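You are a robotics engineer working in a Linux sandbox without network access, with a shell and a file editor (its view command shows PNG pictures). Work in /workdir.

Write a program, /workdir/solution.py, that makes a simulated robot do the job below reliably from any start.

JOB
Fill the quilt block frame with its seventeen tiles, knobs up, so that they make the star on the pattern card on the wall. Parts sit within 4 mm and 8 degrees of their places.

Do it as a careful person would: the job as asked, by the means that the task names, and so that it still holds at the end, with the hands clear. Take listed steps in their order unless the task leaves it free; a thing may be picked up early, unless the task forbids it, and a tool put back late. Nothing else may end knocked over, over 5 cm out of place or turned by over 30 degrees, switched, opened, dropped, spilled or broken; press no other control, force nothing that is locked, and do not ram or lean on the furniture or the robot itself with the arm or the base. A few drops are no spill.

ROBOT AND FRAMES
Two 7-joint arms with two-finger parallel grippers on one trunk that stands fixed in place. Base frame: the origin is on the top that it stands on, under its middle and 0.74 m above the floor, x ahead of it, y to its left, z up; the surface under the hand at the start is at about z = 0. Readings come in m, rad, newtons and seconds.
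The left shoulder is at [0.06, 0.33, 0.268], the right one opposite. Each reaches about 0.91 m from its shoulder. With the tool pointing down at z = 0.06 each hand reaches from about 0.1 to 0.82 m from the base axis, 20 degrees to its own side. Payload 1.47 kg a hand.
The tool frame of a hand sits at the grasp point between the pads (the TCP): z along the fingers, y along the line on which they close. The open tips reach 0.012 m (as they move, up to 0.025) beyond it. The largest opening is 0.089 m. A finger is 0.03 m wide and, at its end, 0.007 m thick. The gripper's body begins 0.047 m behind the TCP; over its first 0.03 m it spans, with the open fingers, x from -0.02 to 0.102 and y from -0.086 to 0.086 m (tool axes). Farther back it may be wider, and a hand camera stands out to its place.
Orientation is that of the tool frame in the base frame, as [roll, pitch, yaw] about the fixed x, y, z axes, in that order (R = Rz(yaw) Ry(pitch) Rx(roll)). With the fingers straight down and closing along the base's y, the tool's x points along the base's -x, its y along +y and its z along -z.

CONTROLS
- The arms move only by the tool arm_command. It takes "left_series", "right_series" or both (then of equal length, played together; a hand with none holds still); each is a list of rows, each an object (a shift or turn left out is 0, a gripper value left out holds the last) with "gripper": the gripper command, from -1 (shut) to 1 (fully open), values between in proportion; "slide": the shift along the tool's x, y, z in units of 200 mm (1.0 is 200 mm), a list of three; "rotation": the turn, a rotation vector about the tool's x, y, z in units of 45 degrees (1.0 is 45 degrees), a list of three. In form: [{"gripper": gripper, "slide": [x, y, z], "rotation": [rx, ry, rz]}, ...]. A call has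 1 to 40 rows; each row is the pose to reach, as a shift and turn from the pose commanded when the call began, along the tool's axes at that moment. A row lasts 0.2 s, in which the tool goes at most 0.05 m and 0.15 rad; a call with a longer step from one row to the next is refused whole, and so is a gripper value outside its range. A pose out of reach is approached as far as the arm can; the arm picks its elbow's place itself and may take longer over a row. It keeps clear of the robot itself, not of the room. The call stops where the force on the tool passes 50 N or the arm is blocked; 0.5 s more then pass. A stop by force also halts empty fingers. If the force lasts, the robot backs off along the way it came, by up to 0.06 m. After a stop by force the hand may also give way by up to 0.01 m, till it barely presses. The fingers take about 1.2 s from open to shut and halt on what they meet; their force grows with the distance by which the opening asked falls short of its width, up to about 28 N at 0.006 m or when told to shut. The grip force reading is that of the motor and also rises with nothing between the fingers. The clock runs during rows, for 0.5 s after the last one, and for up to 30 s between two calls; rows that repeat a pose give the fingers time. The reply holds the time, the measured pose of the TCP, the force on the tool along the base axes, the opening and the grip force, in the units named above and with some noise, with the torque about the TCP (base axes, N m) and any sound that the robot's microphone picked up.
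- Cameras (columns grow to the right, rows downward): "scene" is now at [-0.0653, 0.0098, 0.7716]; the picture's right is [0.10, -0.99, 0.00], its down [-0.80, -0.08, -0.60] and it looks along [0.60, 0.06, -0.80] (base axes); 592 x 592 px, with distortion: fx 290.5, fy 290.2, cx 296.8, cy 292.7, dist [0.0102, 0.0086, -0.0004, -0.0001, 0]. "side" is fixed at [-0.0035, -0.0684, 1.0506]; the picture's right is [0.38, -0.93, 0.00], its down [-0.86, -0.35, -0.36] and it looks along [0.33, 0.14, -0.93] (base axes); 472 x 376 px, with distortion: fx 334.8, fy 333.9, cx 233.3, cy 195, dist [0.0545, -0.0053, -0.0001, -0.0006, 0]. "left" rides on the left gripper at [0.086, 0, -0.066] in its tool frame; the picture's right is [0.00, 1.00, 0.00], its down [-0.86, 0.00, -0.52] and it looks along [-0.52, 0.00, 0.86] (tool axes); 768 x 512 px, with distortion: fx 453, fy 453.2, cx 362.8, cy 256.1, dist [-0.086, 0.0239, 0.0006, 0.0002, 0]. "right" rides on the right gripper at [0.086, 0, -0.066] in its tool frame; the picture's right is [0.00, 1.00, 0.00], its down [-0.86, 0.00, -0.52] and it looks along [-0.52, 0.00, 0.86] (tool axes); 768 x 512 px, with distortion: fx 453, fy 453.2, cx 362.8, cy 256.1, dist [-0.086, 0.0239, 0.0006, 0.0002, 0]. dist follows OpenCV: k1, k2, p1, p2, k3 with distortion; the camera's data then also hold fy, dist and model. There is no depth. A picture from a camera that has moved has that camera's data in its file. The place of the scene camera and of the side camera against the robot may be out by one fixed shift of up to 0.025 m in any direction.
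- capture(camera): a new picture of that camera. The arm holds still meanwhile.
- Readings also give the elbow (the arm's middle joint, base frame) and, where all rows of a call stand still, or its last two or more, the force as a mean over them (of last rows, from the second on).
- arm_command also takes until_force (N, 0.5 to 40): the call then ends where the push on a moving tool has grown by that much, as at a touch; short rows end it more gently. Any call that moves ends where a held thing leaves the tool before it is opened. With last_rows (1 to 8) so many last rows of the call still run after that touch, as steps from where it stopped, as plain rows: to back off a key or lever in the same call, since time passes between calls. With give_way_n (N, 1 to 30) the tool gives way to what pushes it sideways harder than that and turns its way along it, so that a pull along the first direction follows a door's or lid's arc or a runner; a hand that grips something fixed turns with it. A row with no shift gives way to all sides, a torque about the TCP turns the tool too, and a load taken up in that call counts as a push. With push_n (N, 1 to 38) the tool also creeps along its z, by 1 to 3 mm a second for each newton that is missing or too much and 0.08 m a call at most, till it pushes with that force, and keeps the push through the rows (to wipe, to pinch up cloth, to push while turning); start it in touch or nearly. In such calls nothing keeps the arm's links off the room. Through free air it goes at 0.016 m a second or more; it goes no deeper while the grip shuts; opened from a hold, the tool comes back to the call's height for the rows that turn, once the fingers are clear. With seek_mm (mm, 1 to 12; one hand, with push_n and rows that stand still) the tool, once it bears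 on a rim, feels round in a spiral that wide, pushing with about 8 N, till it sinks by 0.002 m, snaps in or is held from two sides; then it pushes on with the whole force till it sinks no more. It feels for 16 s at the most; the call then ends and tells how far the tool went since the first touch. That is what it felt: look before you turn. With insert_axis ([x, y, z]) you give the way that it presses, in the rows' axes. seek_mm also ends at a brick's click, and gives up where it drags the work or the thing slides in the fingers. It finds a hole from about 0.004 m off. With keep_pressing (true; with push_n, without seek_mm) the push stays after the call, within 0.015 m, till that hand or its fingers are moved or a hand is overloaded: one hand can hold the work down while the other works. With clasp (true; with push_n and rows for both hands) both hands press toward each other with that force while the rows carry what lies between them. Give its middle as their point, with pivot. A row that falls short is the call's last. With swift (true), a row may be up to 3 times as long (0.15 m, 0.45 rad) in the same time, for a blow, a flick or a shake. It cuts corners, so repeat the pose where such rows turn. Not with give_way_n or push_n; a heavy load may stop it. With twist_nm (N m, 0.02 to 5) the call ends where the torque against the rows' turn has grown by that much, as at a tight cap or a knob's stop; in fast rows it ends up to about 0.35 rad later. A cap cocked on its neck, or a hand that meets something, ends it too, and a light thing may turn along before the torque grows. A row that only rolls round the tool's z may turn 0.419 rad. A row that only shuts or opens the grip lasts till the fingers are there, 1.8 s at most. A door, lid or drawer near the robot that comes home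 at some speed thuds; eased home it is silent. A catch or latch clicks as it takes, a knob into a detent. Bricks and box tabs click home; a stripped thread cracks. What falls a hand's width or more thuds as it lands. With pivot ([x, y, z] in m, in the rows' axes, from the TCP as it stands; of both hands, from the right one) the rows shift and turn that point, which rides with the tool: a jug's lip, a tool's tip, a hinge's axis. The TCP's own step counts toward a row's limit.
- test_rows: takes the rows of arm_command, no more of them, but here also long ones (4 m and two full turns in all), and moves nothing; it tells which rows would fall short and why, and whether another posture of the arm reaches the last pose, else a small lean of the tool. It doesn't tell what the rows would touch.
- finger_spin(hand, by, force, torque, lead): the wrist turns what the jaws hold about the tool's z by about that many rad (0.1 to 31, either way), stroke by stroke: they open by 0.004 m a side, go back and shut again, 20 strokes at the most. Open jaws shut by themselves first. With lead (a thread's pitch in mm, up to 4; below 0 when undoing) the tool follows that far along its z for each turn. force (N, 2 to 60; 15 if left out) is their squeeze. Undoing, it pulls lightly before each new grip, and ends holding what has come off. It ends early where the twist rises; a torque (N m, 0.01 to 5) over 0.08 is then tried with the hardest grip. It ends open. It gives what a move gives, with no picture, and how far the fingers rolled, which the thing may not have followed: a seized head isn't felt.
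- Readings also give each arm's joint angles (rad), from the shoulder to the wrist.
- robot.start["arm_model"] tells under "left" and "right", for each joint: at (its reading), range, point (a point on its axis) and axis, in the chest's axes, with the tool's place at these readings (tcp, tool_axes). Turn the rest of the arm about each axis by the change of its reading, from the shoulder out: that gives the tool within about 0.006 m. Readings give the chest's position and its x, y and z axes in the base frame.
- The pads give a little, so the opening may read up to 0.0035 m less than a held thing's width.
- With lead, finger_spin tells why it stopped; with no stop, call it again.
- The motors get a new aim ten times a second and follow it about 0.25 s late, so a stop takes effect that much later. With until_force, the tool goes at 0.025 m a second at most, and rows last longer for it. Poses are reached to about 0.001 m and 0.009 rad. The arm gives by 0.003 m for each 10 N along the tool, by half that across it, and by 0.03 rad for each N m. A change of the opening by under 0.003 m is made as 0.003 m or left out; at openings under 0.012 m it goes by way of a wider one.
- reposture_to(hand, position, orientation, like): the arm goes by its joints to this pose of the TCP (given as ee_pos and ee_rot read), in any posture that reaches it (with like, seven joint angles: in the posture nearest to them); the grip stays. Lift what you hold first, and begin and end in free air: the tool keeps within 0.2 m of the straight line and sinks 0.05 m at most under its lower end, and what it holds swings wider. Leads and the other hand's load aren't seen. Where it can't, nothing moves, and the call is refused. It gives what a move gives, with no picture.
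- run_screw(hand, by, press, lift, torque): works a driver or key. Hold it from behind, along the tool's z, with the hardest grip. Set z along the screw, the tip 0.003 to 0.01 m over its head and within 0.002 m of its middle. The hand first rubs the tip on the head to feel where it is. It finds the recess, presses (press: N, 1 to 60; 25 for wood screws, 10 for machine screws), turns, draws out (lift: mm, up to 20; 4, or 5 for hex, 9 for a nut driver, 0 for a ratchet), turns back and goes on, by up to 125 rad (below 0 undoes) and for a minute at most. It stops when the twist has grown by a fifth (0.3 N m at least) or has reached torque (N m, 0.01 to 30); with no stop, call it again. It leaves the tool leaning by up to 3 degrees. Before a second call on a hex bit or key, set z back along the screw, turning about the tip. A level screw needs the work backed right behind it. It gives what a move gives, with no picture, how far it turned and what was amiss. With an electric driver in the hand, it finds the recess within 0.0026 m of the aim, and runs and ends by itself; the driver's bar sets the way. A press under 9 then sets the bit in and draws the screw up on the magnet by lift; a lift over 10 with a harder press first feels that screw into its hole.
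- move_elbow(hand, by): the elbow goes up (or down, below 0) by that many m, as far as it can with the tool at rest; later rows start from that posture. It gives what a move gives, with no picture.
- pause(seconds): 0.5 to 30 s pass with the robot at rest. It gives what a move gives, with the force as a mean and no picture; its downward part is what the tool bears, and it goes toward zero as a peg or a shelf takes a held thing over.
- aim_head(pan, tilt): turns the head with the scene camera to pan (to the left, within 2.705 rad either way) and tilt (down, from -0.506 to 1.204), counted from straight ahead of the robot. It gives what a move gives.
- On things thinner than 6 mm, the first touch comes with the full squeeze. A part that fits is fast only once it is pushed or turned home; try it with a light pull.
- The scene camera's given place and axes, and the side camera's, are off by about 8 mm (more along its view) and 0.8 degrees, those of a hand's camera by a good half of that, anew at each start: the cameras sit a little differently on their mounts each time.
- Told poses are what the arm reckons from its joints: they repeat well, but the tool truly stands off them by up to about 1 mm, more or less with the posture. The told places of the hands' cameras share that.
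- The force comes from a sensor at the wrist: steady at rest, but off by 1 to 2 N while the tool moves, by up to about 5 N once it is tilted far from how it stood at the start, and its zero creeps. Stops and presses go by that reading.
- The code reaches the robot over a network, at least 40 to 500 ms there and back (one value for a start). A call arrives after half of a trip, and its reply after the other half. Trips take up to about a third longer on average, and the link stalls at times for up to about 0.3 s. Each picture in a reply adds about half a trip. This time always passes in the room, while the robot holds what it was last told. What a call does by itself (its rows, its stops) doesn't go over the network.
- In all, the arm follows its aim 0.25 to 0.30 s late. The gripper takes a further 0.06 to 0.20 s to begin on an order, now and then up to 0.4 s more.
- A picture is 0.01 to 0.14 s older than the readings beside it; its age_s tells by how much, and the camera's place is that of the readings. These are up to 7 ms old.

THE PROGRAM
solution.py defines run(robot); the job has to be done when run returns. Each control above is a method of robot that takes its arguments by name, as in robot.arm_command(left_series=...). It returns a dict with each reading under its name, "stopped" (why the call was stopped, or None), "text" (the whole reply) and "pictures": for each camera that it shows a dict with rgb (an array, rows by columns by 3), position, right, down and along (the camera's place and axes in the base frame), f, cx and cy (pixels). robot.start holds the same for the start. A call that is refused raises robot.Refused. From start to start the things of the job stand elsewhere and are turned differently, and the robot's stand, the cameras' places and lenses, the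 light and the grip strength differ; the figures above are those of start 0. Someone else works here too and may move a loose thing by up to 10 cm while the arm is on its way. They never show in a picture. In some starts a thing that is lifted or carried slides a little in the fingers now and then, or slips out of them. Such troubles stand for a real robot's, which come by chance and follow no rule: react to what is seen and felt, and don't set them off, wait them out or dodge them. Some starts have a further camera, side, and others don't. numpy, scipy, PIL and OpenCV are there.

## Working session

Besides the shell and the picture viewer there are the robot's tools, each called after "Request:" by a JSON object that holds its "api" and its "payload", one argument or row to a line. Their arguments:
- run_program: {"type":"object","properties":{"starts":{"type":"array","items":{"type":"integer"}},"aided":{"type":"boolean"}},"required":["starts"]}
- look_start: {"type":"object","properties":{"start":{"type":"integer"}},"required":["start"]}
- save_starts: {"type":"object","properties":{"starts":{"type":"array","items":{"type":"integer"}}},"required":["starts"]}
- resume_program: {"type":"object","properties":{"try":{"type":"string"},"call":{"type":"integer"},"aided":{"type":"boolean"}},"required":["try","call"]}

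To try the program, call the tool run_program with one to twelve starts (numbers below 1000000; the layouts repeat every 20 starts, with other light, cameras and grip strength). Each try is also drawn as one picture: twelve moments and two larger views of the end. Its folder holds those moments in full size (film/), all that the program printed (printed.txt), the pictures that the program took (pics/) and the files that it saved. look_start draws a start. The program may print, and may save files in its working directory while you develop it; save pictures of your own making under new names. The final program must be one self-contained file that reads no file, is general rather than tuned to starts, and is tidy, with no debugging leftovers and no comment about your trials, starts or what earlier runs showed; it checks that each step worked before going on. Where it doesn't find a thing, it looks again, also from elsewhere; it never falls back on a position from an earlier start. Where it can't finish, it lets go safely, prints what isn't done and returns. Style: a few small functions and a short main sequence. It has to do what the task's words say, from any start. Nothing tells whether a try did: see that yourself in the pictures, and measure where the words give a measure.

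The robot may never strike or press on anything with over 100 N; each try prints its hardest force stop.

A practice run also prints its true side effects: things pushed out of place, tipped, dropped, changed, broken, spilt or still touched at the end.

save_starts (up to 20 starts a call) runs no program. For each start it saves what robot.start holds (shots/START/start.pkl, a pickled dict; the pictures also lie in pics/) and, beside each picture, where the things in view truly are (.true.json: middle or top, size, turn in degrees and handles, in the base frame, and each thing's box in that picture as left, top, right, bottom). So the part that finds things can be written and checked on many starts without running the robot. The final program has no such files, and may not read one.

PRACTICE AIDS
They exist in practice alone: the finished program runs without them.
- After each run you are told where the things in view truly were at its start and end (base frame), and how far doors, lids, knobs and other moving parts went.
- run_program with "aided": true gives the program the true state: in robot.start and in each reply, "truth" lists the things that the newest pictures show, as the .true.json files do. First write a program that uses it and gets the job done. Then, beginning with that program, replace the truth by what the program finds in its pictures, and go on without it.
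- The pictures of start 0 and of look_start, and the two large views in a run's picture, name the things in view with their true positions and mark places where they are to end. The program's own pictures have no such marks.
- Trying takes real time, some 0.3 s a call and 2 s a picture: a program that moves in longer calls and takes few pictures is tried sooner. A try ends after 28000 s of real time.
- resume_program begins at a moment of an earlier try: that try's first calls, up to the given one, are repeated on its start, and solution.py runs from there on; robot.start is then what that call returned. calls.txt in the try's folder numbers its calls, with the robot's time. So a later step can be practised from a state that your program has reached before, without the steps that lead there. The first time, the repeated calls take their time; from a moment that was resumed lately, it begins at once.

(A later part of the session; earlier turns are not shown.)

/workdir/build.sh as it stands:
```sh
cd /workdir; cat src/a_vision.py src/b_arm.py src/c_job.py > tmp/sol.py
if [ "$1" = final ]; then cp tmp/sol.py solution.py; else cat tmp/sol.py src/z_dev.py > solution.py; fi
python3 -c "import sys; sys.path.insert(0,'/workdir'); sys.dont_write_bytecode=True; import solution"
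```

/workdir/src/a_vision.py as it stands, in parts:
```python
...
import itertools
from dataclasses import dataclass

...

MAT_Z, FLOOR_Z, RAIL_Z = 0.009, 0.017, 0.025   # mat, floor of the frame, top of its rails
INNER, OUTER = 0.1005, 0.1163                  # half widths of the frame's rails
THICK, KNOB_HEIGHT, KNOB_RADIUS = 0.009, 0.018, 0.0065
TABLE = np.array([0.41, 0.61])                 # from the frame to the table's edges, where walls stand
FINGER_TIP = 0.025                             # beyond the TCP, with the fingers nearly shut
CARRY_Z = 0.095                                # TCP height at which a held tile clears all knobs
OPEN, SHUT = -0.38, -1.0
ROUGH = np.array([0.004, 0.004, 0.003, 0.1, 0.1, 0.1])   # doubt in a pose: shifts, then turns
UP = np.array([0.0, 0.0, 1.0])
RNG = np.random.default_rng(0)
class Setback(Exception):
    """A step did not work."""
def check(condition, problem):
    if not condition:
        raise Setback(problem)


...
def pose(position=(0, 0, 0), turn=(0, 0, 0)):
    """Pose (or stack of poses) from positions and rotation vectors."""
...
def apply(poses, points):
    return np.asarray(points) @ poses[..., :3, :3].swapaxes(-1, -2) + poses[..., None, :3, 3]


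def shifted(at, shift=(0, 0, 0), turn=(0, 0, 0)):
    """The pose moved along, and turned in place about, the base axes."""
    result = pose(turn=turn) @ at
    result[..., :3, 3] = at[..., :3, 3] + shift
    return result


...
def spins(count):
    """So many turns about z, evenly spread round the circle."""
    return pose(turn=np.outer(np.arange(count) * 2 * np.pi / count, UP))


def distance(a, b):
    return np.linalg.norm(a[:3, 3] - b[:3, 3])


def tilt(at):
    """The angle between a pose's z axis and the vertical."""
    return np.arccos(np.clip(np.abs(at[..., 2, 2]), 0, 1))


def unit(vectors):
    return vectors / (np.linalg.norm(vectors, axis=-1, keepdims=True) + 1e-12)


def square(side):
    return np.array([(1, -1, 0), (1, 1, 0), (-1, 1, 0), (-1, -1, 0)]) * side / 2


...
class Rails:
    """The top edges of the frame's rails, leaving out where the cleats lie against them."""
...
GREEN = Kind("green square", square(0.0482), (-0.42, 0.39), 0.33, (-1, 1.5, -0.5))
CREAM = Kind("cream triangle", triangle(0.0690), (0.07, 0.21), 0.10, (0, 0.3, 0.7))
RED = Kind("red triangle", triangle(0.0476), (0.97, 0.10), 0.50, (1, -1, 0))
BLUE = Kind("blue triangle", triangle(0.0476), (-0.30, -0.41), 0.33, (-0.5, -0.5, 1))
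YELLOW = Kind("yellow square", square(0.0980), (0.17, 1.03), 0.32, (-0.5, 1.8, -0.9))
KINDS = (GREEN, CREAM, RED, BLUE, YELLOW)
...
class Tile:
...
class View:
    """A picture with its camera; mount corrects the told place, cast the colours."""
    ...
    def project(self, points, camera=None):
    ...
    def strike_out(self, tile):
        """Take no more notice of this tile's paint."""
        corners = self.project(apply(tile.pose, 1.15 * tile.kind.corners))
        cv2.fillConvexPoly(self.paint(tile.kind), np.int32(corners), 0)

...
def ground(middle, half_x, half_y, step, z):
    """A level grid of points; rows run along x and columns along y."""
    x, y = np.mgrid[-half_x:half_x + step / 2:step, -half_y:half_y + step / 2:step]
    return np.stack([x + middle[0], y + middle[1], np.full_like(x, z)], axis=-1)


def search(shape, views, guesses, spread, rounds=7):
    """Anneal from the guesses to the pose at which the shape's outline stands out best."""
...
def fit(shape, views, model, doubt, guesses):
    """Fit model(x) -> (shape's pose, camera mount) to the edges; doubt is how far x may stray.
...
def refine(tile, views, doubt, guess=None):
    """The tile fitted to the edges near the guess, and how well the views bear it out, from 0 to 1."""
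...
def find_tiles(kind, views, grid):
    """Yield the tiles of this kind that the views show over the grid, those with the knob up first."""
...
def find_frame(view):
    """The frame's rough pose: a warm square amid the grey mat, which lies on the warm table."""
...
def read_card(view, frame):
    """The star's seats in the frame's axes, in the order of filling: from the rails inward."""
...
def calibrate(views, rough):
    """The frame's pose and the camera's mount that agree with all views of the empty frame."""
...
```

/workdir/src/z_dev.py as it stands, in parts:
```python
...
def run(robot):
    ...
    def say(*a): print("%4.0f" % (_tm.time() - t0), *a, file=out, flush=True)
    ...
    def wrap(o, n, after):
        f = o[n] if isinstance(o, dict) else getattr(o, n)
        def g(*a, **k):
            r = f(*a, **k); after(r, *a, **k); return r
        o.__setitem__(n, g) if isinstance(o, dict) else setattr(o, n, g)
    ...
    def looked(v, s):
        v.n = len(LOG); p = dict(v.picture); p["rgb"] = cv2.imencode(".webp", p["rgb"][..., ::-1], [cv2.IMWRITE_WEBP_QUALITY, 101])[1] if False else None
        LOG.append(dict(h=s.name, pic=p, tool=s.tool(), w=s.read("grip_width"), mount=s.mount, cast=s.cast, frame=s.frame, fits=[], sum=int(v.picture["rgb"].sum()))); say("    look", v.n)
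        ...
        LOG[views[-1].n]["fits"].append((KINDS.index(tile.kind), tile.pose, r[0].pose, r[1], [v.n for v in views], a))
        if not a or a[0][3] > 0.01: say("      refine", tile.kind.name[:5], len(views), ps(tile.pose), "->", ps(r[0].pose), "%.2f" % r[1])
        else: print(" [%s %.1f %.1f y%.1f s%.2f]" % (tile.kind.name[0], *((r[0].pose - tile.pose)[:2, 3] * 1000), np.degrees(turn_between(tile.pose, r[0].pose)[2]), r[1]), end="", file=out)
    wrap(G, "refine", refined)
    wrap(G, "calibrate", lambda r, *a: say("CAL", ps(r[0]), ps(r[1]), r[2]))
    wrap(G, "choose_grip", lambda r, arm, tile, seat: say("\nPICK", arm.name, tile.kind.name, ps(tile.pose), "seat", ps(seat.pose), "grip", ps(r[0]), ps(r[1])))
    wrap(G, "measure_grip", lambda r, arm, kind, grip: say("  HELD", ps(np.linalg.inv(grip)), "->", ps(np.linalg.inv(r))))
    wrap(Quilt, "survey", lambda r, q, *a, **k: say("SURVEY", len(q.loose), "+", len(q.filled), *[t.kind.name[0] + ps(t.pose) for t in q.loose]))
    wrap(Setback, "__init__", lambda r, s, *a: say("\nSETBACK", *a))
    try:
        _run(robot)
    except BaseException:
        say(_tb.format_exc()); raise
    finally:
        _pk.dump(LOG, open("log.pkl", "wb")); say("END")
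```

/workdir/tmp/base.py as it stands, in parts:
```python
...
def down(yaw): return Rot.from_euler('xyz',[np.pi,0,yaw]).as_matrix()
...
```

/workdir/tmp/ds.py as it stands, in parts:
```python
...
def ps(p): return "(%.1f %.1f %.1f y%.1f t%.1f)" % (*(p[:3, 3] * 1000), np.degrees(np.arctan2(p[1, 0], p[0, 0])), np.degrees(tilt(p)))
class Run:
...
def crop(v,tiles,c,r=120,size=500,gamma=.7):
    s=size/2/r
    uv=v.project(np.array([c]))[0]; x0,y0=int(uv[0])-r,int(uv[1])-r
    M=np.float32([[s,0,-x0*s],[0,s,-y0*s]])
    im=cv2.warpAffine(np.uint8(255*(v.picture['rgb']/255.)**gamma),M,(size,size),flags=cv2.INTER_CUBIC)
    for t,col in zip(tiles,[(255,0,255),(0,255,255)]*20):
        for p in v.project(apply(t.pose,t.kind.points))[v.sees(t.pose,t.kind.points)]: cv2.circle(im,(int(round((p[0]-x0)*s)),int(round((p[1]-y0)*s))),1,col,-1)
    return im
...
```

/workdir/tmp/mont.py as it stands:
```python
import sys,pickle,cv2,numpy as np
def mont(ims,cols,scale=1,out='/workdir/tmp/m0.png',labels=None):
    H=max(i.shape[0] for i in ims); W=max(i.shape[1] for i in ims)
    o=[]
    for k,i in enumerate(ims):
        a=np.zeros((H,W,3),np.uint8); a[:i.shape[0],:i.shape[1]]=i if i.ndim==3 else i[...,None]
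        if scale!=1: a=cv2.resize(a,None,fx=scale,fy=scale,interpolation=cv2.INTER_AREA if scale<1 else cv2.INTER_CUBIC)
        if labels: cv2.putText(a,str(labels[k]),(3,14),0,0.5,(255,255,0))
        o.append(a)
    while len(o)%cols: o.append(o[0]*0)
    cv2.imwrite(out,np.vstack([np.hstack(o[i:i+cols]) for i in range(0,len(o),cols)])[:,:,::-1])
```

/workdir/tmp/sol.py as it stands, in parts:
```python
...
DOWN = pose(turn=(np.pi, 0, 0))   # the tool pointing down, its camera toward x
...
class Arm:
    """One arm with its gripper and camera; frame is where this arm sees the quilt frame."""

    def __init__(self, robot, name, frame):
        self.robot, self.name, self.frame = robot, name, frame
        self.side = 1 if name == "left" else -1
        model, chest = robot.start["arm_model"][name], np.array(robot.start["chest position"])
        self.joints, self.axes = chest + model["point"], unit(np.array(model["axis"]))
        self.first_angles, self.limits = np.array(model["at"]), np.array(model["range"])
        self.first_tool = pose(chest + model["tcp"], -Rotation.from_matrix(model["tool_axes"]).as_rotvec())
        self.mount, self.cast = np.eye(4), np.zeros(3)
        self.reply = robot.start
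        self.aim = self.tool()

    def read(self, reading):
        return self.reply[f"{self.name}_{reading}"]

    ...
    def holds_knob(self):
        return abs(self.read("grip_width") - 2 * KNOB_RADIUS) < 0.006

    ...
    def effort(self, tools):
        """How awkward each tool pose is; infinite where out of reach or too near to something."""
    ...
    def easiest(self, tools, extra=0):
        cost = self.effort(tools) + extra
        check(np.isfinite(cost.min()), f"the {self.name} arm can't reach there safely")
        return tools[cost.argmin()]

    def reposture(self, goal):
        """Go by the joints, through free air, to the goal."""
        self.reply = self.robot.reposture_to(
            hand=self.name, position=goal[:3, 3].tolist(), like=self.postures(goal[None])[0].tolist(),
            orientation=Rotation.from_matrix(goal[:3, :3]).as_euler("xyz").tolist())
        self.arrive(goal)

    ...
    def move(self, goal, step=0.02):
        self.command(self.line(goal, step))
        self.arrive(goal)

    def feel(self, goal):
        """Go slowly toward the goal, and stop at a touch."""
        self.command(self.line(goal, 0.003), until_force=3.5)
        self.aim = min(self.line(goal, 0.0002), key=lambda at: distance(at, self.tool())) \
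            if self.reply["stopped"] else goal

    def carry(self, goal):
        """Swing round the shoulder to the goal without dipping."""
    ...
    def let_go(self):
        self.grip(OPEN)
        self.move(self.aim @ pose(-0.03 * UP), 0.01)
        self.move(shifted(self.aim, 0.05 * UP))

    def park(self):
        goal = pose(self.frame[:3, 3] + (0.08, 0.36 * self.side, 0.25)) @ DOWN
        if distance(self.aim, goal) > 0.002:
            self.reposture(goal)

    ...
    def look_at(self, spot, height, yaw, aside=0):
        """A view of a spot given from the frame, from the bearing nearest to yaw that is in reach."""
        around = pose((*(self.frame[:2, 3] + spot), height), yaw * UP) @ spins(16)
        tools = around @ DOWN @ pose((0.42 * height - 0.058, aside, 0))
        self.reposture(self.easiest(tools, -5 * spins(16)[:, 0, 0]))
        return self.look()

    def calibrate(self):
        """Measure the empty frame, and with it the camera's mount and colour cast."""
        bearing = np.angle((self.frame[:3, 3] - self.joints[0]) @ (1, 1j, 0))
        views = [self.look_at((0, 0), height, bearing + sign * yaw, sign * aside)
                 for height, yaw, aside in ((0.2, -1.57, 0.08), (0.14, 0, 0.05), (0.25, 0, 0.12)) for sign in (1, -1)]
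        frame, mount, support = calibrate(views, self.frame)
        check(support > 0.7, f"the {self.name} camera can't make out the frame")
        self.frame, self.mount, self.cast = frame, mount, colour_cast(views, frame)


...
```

```bash
cd /workdir && sed -i 's/square(0.0980)/square(0.0990)/; s/triangle(0.0690)/triangle(0.0696)/; s/triangle(0.0476)/triangle(0.0471)/; s/^MAT_Z, FLOOR_Z, RAIL_Z = 0.009, 0.017, 0.025  /MAT_Z, FLOOR_Z, RAIL_Z = 0.0095, 0.0173, 0.025/' src/a_vision.py && cat > src/c_job.py <<'E'


# ---------------------------------------------------------------- handling a tile
# A grip is the tool's pose in the tile's own frame.

SNUG, ROOMY = 1.012, 0.95   # a tile's distance from the frame's middle, as a share of that on the card


def seat_pose(arm, seat, spread=SNUG):
    return arm.frame @ shifted(seat.pose, seat.pose[:3, 3] * (spread - 1, spread - 1, 0))


def hover(tools):
    return shifted(tools @ pose(-0.06 * UP), 0.025 * UP)


def lifted(tool, kind, grip):
    """The tool pose raised till the held tile clears all knobs."""
    lowest = apply(tool @ np.linalg.inv(grip), kind.corners)[:, 2].min()
    return shifted(tool, max(CARRY_Z - FINGER_TIP - lowest, 0.025) * UP)


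def choose_grip(arm, tile, seat):
    """The grip to close on the tile's knob, and what it becomes as the pads square the knob up."""
    yaw, pitch, roll = (part.ravel() for part in np.meshgrid(
        np.arange(24) * np.pi / 12, np.arange(-9, 15) / 10, np.linspace(-0.3, 0.3, 5)))
    depth = (KNOB_HEIGHT - 0.002 - 0.010 * np.abs(np.sin(pitch))) / np.cos(pitch) - 0.015 * np.abs(roll)
    on_knob = pose(KNOB_HEIGHT * UP, np.outer(yaw, UP)) @ DOWN
    pitched = pose(turn=np.outer(pitch, (0, 1, 0))) @ pose(np.outer(np.minimum(depth, 0.016) - FINGER_TIP, UP))
    closing, holding = on_knob @ pose(turn=np.outer(roll, (1, 0, 0))) @ pitched, on_knob @ pitched
    placing = np.min([arm.effort(seat_pose(arm, seat) @ spin @ holding[2::5])
                      for spin in spins(tile.kind.symmetry)], axis=0).repeat(5)
    cost = (arm.effort(tile.pose @ closing) + 0.1 * arm.effort(hover(tile.pose @ closing))
            + np.minimum(placing, 3) + 4 * np.abs(pitch) + 2 * np.abs(roll))
    check(np.isfinite(cost.min()), f"a {tile.kind.name} lies out of reach")
    return closing[cost.argmin()], holding[cost.argmin()]


def find_again(arm, tile):
    """The tile's pose as the hand's camera shows it now."""
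    views = [arm.look()]
    found, support = refine(tile, views, 0.3 * ROUGH)
    if support < 0.8:
        guess = search(tile.kind, views, tile.pose[None], ROUGH)
        found, support = max((found, support), refine(tile, views, 0.6 * ROUGH, guess), key=lambda fit: fit[1])
    check(support > 0.6, f"a {tile.kind.name} is not seen where it was")
    return found.pose


def pick(arm, tile, seat):
    """Lift the tile by its knob; returns the grip."""
    closing, holding = choose_grip(arm, tile, seat)
    arm.reposture(hover(tile.pose @ closing))
    goal = find_again(arm, tile) @ closing
    arm.move(goal @ pose(-0.025 * UP))
    arm.feel(goal)
    check(distance(arm.aim, goal) < 0.008, f"the fingers met something over a {tile.kind.name}")
    arm.grip(SHUT)
    check(arm.holds_knob(), f"the fingers missed the knob of a {tile.kind.name}")
    arm.move(lifted(arm.aim, tile.kind, holding), 0.01)
    return holding


def measure_grip(arm, kind, grip):
    """The grip as the camera shows it, since the tile may have slid in the fingers."""
    check(arm.holds_knob(), f"a {kind.name} slipped out of the fingers")
    return np.linalg.inv(find_again(arm, Tile(kind, arm.tool() @ np.linalg.inv(grip)))) @ arm.tool()


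def place(arm, seat, first_grip, spread):
    """Lower the held tile to the frame's floor, where spread gives it room, and slide it home."""
    check(tilt(first_grip) < 0.35, f"a {seat.kind.name} needs a straighter grip")
    tool = arm.easiest(seat_pose(arm, seat, spread) @ spins(seat.kind.symmetry) @ first_grip)
    entry = tool @ np.linalg.inv(first_grip)
    slide = (seat_pose(arm, seat) - entry)[:3, 3]
    arm.carry(lifted(tool, seat.kind, first_grip))
    for nudge in [0 * UP, *square(0.002)]:
        grip = measure_grip(arm, seat.kind, first_grip)
        goal = arm.easiest(shifted(entry @ grip, nudge)[None])
        arm.move(lifted(goal, seat.kind, grip))
        arm.feel(shifted(goal, -0.005 * UP))
        height = (arm.tool() - goal)[2, 3]
        if height < 0.0035:
            arm.move(shifted(entry @ grip, slide + (height + 0.001) * UP), 0.002)
            return arm.let_go()
        arm.move(lifted(goal, seat.kind, grip), 0.01)
    raise Setback(f"a {seat.kind.name} won't go into its seat")


def carry_aside(arm, kind, grip, spot):
    """Bring the held tile over the spot, as level as the hand can set it down."""
    upright = unit(np.cross(grip[:3, 2], -UP)) * tilt(grip)
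    eased = pose(turn=np.outer(np.linspace(0, 1, 16), upright)) @ grip
    tools = (pose(spot) @ spins(24)[:, None] @ eased).reshape(-1, 4, 4)
    arm.carry(lifted(arm.easiest(tools, 10 * tilt(tools @ np.linalg.inv(grip)) ** 2), kind, grip))


def is_seated(arm, seat, view):
    at = seat_pose(arm, seat, 1.005)
    tile, support = refine(Tile(seat.kind, at), [view], ROUGH * (0.5, 0.5, 0.1, 0.03, 0.03, 0.5))
    return support > 0.7 and np.abs(apply(tile.pose - at, seat.kind.corners)).max() < 0.0022


# ---------------------------------------------------------------- the job

class Quilt:
    """The arms, the star's seats, which of them are filled, and where loose tiles were seen."""

    def __init__(self, robot):
        self.robot = robot
        self.arms, self.seats, self.filled, self.loose = [], [], [], []
        self.tries = Counter()

    def scene(self):
        return View(self.robot.capture(camera="scene")["pictures"]["scene"])

    def use(self, arm):
        """Get the other arms out of this one's way."""
        for other in self.arms:
            if other is not arm:
                other.park()
        return arm

    def prepare(self, yaw):
        """Find the frame, read the card and calibrate the hands' cameras; yaw varies the views."""
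        self.robot.aim_head(pan=0.3 * np.sin(yaw), tilt=0.85)
        frame = find_frame(self.scene())
        self.arms = self.arms or [Arm(self.robot, name) for name in ("left", "right")]
        for arm in self.arms:
            arm.frame = frame
            arm.grip(OPEN)
            arm.park()
        seats = read_card(self.scene(), frame)
        for arm in self.arms:
            self.use(arm).calibrate(0.4 * np.sin(yaw))
        self.seats = seats

    def inspect(self):
        """Count as filled just those seats in which a tile is seen to sit right."""
        arm = self.use(min(self.arms, key=lambda arm: distance(arm.aim, arm.frame)))
        views = [arm.look_at((0, 0), 0.25, -arm.side * yaw) for yaw in (2.2, 0.8, -0.6)]
        self.filled = [seat for seat in self.seats if any(is_seated(arm, seat, view) for view in views)]

    def seated(self):
        return [Tile(seat.kind, seat_pose(self.arms[0], seat)) for seat in self.filled]

    def survey(self, yaw):
        """Find the loose tiles; each arm looks over its own side, from the bearing yaw."""
        views = [self.use(arm).look_at((x, y * arm.side), 0.25, yaw * arm.side) for arm in self.arms for x, y in
                 ((0.18, 0.42), (0.18, 0.25), (0.18, 0.06), (-0.08, 0.06), (-0.08, 0.25), (-0.08, 0.42))]
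        for view, tile in itertools.product(views, self.seated()):
            view.strike_out(tile)
        grid = ground(self.arms[0].frame[:2, 3], 0.33, TABLE[1], 0.003, MAT_Z + THICK)
        wanted = Counter(seat.kind for seat in self.seats if seat not in self.filled)
        self.loose = [tile for kind in wanted for tile in itertools.islice(find_tiles(kind, views, grid), wanted[kind])]

    def to_do(self):
        return [seat for seat in self.seats if seat not in self.filled and self.tries[seat] < TRIES]

    def next_move(self):
        """A tile and its seat: first what lies astray in the frame, then seat by seat."""
        middle = self.arms[0].frame
        moves = [(tile, seat) for seat in self.to_do() for tile in self.loose if tile.kind is seat.kind]
        astray = [move for move in moves if np.abs(move[0].pose - middle)[:2, 3].max() < OUTER + 0.02]
        if astray:
            tile, seat = min(astray, key=lambda move: (-move[0].pose[2, 3], distance(move[0].pose, move[1].pose)))
        else:
            seat = self.to_do()[0]
            tile = min((tile for tile in self.loose if tile.kind is seat.kind),
                       key=lambda tile: distance(tile.pose, middle), default=None)
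        self.tries[seat] += 1
        check(tile, f"no loose {seat.kind.name} is in view")
        return tile, seat

    def free_spot(self, arm):
        """The place within easy reach, in the frame or on the mat, that has the most room."""
        spots = ground(arm.frame[:2, 3] + (0, 0.18 * arm.side), 0.1, 0.18, 0.01, FLOOR_Z + THICK).reshape(-1, 3)
        spots = spots[np.linalg.norm((spots - arm.joints[0])[:, :2], axis=1) > 0.28]
        things = np.vstack([apply(arm.frame, Rails.points)] + [
            apply(tile.pose, size * tile.kind.points) for tile in self.loose + self.seated() for size in (0.4, 1)])
        return max(spots, key=lambda spot: np.linalg.norm(things - spot, axis=1).min())

    def hemmed_in(self, seat):
        """Whether a neighbour on the seat's inner side is already in."""
        return any(distance(other.pose, seat.pose) < 0.09
                   and distance(other.pose, pose()) < distance(seat.pose, pose()) - 0.005 for other in self.filled)

    def fill(self, tile, seat):
        self.loose.remove(tile)
        arm = self.use(max(self.arms, key=lambda arm: arm.side * (tile.pose - arm.frame)[1, 3]))
        grip = pick(arm, tile, seat)
        try:
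            place(arm, seat, grip, 1 if self.hemmed_in(seat) else ROOMY)
        except Setback:
            if arm.holds_knob():
                carry_aside(arm, seat.kind, grip, self.free_spot(arm))
            raise
        check(is_seated(arm, seat, arm.look()), f"a {seat.kind.name} does not sit right")
        self.filled.append(seat)

    def free_hands(self):
        """Set down and let go of whatever a hand still holds, and raise the hands."""
        for arm in self.arms:
            if arm.holds_knob():
                arm.feel(shifted(arm.aim, (FINGER_TIP - arm.aim[2, 3]) * UP))
            if arm.aim[2, 3] < 0.2:
                arm.let_go()

    def report(self):
        missing = [seat.kind.name for seat in self.seats if seat not in self.filled]
        if not self.seats:
            print("Not done: no tile is placed, as the frame or the card could not be made out.")
        elif missing:
            print(f"Not done: these tiles are not in their places: {', '.join(missing)}.")
        else:
            print("Done: all seventeen tiles sit in the frame as on the card.")


def run(robot):
    quilt = Quilt(robot)
    for yaw in 2.4 * np.arange(ROUNDS):
        try:
            quilt.free_hands()
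            if quilt.seats:
                quilt.inspect()
            else:
                quilt.prepare(yaw)
            if not quilt.to_do():
                break
            quilt.survey(yaw)
            while quilt.to_do():
                quilt.fill(*quilt.next_move())
        except (Setback, robot.Refused) as problem:
            print(f"Looking again: {problem}")
    with suppress(Setback, robot.Refused):
        quilt.free_hands()
        for arm in quilt.arms:
            arm.park()
    quilt.report()
E
python3 - <<'E'
s=open('src/a_vision.py').read()
s=s.replace("from dataclasses","from collections import Counter\nfrom contextlib import suppress\nfrom dataclasses")
s=s.replace("OPEN, SHUT = -0.38, -1.0\n","OPEN, SHUT = -0.38, -1.0\nROUNDS, TRIES = 30, 7                          # fresh looks in all, and tries for one seat\n")
open('src/a_vision.py','w').write(s)
s=open('src/b_arm.py').read()
s=s.replace('''robot, name, frame):
        self.robot, self.name, self.frame = robot, name, frame''','''robot, name):
        self.robot, self.name, self.frame = robot, name, None''')
s=s.replace("def calibrate(self):","def calibrate(self, swing):").replace("bearing = np.angle((self.frame[:3, 3] - self.joints[0]) @ (1, 1j, 0))","self.mount, self.cast = np.eye(4), np.zeros(3)\n        bearing = np.angle((self.frame[:3, 3] - self.joints[0]) @ (1, 1j, 0)) + swing")
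open('src/b_arm.py','w').write(s)
s=open('src/z_dev.py').read()
s=s.replace('''p["rgb"] = cv2.imencode(".webp", p["rgb"][..., ::-1], [cv2.IMWRITE_WEBP_QUALITY, 101])[1] if False else None''','p["rgb"] = None')
s=s.replace('''    wrap(Setback''','''    wrap(Quilt, "inspect", lambda r, q: say("\\nINSPECT", "".join(s.kind.name[0] if s in q.filled else "-" for s in q.seats)))
    G["ROUNDS"] = 14
    wrap(Setback''')
open('src/z_dev.py','w').write(s)
E
sh build.sh; cat > tmp/t7.py <<'E'
# replay single-view fits of a run with the present code
from ds import *
R=Run(sys.argv[1])
class A:
    def look(s): return s.v
import sol
last=[]
_r=sol.refine
def rf(*a):
    r=_r(*a); last.append(r[1]); return r
sol.refine=rf
for n,l in enumerate(R.L):
    if not l['fits']: continue
    k,a,b,s,ns,d=l['fits'][0]
    if len(ns)==1 and l['w']<.02:
        x=A(); x.v=R.view(n); last.clear()
        try: p=find_again(x,Tile(KINDS[k],a))
        except Setback: print(n,'fail',last); continue
        print(n,KINDS[k].name[:5],np.array(last),ps(np.linalg.inv(a)@p))
    elif len(l['fits'])==17 and len(ns)==1:
        v=R.view(n); o=''
        for k,a,b,s,ns,d in l['fits']:
            t,s=_r(Tile(KINDS[k],a),[v],ROUGH*(.5,.5,.1,.03,.03,.5)); o+=' %s%.1f/%.2f'%(KINDS[k].name[0],np.abs(apply(t.pose-a,KINDS[k].corners)).max()*1000,s)
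        print(n,o)
E
cat > tmp/t8.py <<'E'
from ds import *
import sol
R=Run(sys.argv[1]); n=int(sys.argv[2]); V=[R.view(i) for i in range(n,n+12)]
_r=sol.refine
def rf(*a):
    r=_r(*a); print('  ',ps(r[0].pose),'%.2f'%r[1],end=''); return r
sol.refine=rf
grid=ground(R.L[n]['frame'][:2,3],.33,.61,.003,.0185)
for k,c in zip(KINDS,sys.argv[3]):
    t=time.time(); F=list(itertools.islice(find_tiles(k,V,grid),int(c))); print('\n',k.name,len(F),round(time.time()-t,1))
E
cd tmp; python3 t7.py 007_start0; python3 t8.py 007_start0 12 44441
```

```text
25 green [1.] (0.1 0.1 0.2 y0.3 t0.9)
28 green [1.] (-0.5 -0.0 1.0 y0.1 t0.9)
31 green [0.94] (0.3 0.8 -0.2 y-0.9 t1.5)
34 green [1.] (0.6 -0.9 0.3 y0.1 t1.2)
37 cream [0.9] (-0.5 0.8 -0.4 y0.6 t1.2)
40 cream [0.26 0.94] (0.1 0.3 0.5 y2.8 t7.3)
41 cream [0.73 0.76] (0.7 0.7 -0.0 y1.0 t2.9)
42 cream [0.85] (0.1 0.3 -0.1 y-0.6 t0.5)
43 cream [0.76 0.76] (0.2 -0.1 -0.0 y-0.3 t0.4)
44 cream [0.82] (0.0 0.2 0.1 y-0.9 t0.6)
59 cream [1.] (0.1 -0.2 -0.4 y-0.0 t0.4)
62 cream [0.85] (-0.1 -0.5 -0.5 y-0.1 t0.7)
65 cream [0.91] (0.3 -0.4 -0.1 y-1.7 t0.5)
68 blue  [1.] (0.1 0.5 -0.0 y0.2 t0.1)
71 blue  [1.] (0.4 -0.0 0.3 y0.0 t0.5)
74 blue  [1.] (0.0 -0.2 0.3 y0.2 t0.5)
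77 blue  [1.] (0.3 0.6 -0.1 y0.2 t0.1)
80 red t [1.] (0.3 -1.6 -0.5 y-0.2 t0.7)
83 red t [1.] (-1.2 0.2 0.3 y-2.1 t0.1)
87 red t [1.] (-0.1 0.1 0.4 y-0.0 t0.2)
91 red t [1.] (-0.2 0.2 -0.0 y0.2 t0.1)
107 yello [0.98] (-0.4 0.2 -0.5 y0.3 t0.3)
108  g0.3/0.75 g1.1/0.99 g1.8/1.00 g2.9/0.85 c0.3/1.00 c0.8/0.93 c0.6/0.92 c1.0/0.98 b0.3/1.00 b0.7/1.00 b1.4/0.90 b0.7/1.00 r0.9/0.96 r1.6/0.88 r1.4/0.86 r0.5/0.82 y1.5/0.86
124 yello [0.89] (-0.9 0.6 -1.8 y0.1 t2.4)
125  g2.8/0.89 g1.1/0.86 g1.3/1.00 g1.1/1.00 c0.6/1.00 c0.9/1.00 c0.7/0.93 c0.9/0.92 b0.4/1.00 b0.7/1.00 b0.7/1.00 b1.1/1.00 r1.0/0.94 r0.7/1.00 r1.1/0.73 r0.8/1.00 y0.8/0.96
141 yello [1.] (-0.1 -0.2 1.1 y-0.0 t1.7)
142  g0.4/0.75 g0.8/1.00 g1.7/1.00 g3.2/0.89 c0.4/0.98 c1.0/0.93 c0.7/0.92 c1.3/1.00 b0.8/1.00 b0.6/1.00 b1.2/0.90 b1.3/1.00 r0.9/0.94 r1.8/0.86 r1.3/0.81 r0.4/0.90 y1.2/0.88
158 yello [1.] (-0.5 1.0 -1.6 y-0.4 t1.4)
159  g0.2/0.75 g1.0/1.00 g1.8/1.00 g3.2/0.86 c0.2/1.00 c0.8/0.93 c0.7/0.95 c1.0/1.00 b0.4/1.00 b0.7/0.98 b1.1/0.98 b1.0/1.00 r0.8/0.98 r1.7/0.78 r1.6/0.93 r0.3/0.90 y1.2/0.83
175 yello [0.89] (0.1 0.5 -0.3 y-0.2 t1.1)
176  g3.0/0.89 g1.4/0.76 g1.1/1.00 g0.8/1.00 c1.0/0.98 c0.9/1.00 c0.5/0.93 c0.6/0.92 b0.5/0.98 b0.9/1.00 b0.6/1.00 b0.9/1.00 r1.1/1.00 r0.6/1.00 r0.5/0.82 r1.0/1.00 y0.5/0.93
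   (237.7 -190.6 18.2 y89.8 t0.5) 0.99   (475.0 -190.2 19.0 y-90.2 t0.7) 1.00   (420.3 -433.4 18.2 y148.8 t0.6) 1.00   (218.8 -389.1 18.6 y-136.7 t0.6) 1.00
 green square 4 0.5
   (33.7 -1.7 15.9 y172.0 t38.9) 0.35   (25.6 -2.3 6.6 y78.7 t36.5) 0.40   (30.1 15.3 17.9 y-66.3 t48.4) 0.41   (46.9 -13.1 29.0 y173.0 t16.0) 0.20   (365.2 354.2 17.9 y-106.9 t0.1) 1.00   (19.3 18.1 12.5 y-155.1 t27.7) 0.37   (203.0 193.1 18.2 y14.9 t0.4) 1.00   (57.0 12.2 32.2 y-165.4 t34.0) 0.32   (45.2 -13.4 23.2 y12.7 t87.3) 0.25   (38.4 1.5 19.2 y173.6 t88.1) 0.34   (43.3 -5.2 26.6 y-162.2 t88.8) 0.25   (26.0 -10.5 6.4 y-2.7 t82.8) 0.26   (27.6 -12.5 14.6 y-125.8 t88.4) 0.23   (16.5 -20.5 1.8 y-145.1 t79.8) 0.37   (29.0 1.2 8.2 y68.9 t88.1) 0.27   (32.3 7.8 15.1 y-161.1 t72.5) 0.44   (30.9 14.0 16.5 y128.2 t84.2) 0.27   (51.2 -39.0 19.6 y-33.2 t73.0) 0.28   (29.2 -13.2 16.6 y-122.7 t89.6) 0.22   (30.9 -31.1 18.2 y144.5 t66.7) 0.20   (25.7 36.9 20.6 y9.1 t81.6) 0.00   (19.7 20.6 13.1 y50.1 t79.6) 0.38   (29.9 27.3 25.9 y-161.4 t64.2) 0.39   (33.9 3.4 13.0 y44.7 t77.9) 0.21   (52.1 -5.7 34.4 y177.3 t86.9) 0.24   (50.7 1.1 33.0 y-173.3 t83.9) 0.22   (325.8 213.6 13.4 y-84.2 t79.1) 0.92   (325.9 230.7 18.6 y-109.9 t78.3) 0.78   (327.3 211.1 16.9 y-125.1 t61.8) 0.57   (-5.3 -63.7 7.4 y161.3 t81.6) 0.35   (12.4 -62.2 -0.8 y-5.2 t81.4) 0.33   (9.3 -52.3 24.9 y-172.6 t85.2) 0.40
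 cream triangle 3 3.0
   (404.9 -190.4 18.9 y134.9 t0.4) 0.99   (518.3 324.3 18.5 y-164.7 t0.5) 0.99   (277.7 -283.9 19.1 y6.7 t0.4) 0.99   (405.0 -350.4 19.0 y-44.2 t3.0) 1.00
 red triangle 4 0.5
   (314.9 -185.5 18.4 y45.1 t1.4) 0.97   (318.6 -380.1 17.9 y-44.6 t0.5) 1.00   (506.7 -299.3 18.3 y-26.3 t1.1) 0.98   (404.1 451.0 17.8 y58.2 t2.0) 1.00
 blue triangle 4 0.6
   (481.3 192.6 18.8 y109.9 t0.5) 1.00
 yellow square 1 0.3
```

```bash
cd /workdir/tmp && cat >> ds.py <<'E'
_a=np.linspace(0,6.28,20); RING=np.c_[np.cos(_a),np.sin(_a),0*_a]*KNOB_RADIUS
def full(v,tiles,r=130,size=750):
    s=size/2/r; c=tiles[0].pose[:3,3]
    im=crop(v,tiles,c,r,size,.6); uv=v.project(np.array([c]))[0]; x0,y0=int(uv[0])-r,int(uv[1])-r
    for t,col in zip(tiles,[(255,0,255),(0,255,255)]*20):
        for p in v.project(apply(t.pose,np.vstack([RING[::2],RING+UP*KNOB_HEIGHT,t.kind.corners-UP*THICK]))): cv2.circle(im,(int(round((p[0]-x0)*s)),int(round((p[1]-y0)*s))),2,col,-1)
    return im
E
python3 - <<'E'
from ds import *
R=Run('007_start0')
class A:
    def look(s): return s.v
g=np.linalg.inv(R.L[40]['tool'])@R.L[40]['fits'][0][1]
ims=[]
for n in (40,44,37,62):
    x=A(); x.v=R.view(n); a=x.v.tool@g if n in(40,44) else R.L[n]['fits'][0][1]
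    try: p=find_again(x,Tile(CREAM,a))
    except Setback: p=R.L[n]['fits'][-1][2]
    print(ps(np.linalg.inv(a)@p))
    ims.append(full(x.v,[Tile(CREAM,p),Tile(CREAM,a)],180))
mont(ims,2)
E
grep -B12 "^ 211   HELD" ../runs/007_start0/out.txt | cut -c1-170
```

```text
(0.1 0.3 0.5 y2.8 t7.3)
(-0.1 0.8 1.0 y1.8 t5.4)
(-0.5 0.8 -0.4 y0.6 t1.2)
(-0.1 -0.5 -0.5 y-0.1 t0.7)
PICK left cream triangle (203.1 193.1 18.6 y15.0 t0.1) seat (0.0 83.3 1.0 y90.0 t0.0) grip (3.5 -2.0 30.9 y-120.0 t17.2) (0.0 -0.0 31.5 y-120.0 t0.0)
 200     post l (224.0 187.8 131.6 y-104.9 t17.2) [0.616, -0.527, -0.005, 2.789, 0.112, 1.164, -1.278] F [-0.3, 0.6, 0.7] w 0.0276 clk 216.1  
 201     look 39
 201       refine cream 1 (203.1 193.1 18.6 y15.0 t0.1) -> (203.7 192.1 20.0 y15.0 t0.3) 1.00
 202     cmd3 l (214.5 189.0 74.8 y-105.0 t17.3) [0.634, -0.394, 0.009, 2.889, 0.136, 0.935, -1.286] F [0.0, 0.4, 1.2] w 0.0276 clk 217.7  
 203     cmd9 l (207.6 191.3 50.7 y-105.0 t17.3) [0.646, -0.33, 0.014, 2.932, 0.157, 0.827, -1.297] F [-0.3, 0.6, 1.0] w 0.0276 clk 220.1  
 204     cmd1 l (208.0 191.0 52.0 y-105.0 t17.2) [0.646, -0.333, 0.014, 2.93, 0.157, 0.833, -1.295] F [-1.1, 0.4, 4.7] w 0.0127 clk 221.5  
 206     cmd7 l (207.8 191.1 112.1 y-105.0 t17.3) [0.632, -0.541, 0.014, 2.862, 0.126, 1.107, -1.262] F [0.0, 0.3, 1.0] w 0.0127 clk 223.5  
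 210     cmd18 l (339.6 78.9 101.4 y-30.3 t0.1) [0.424, -0.103, 0.311, 2.557, 0.047, 0.682, 0.169] F [0.0, 0.5, -0.3] w 0.0127 clk 227.7  
 211     look 40
 211       refine cream 1 (339.7 78.9 69.9 y89.7 t0.1) -> (339.9 79.3 69.6 y87.6 t0.6) 0.23
 211       refine cream 1 (340.8 78.8 71.2 y94.4 t7.5) -> (342.5 77.6 72.8 y92.7 t11.7) 0.97
 211   HELD (0.0 -0.0 31.5 y-120.0 t0.0) -> (3.1 -0.3 28.6 y-123.0 t11.5)
```

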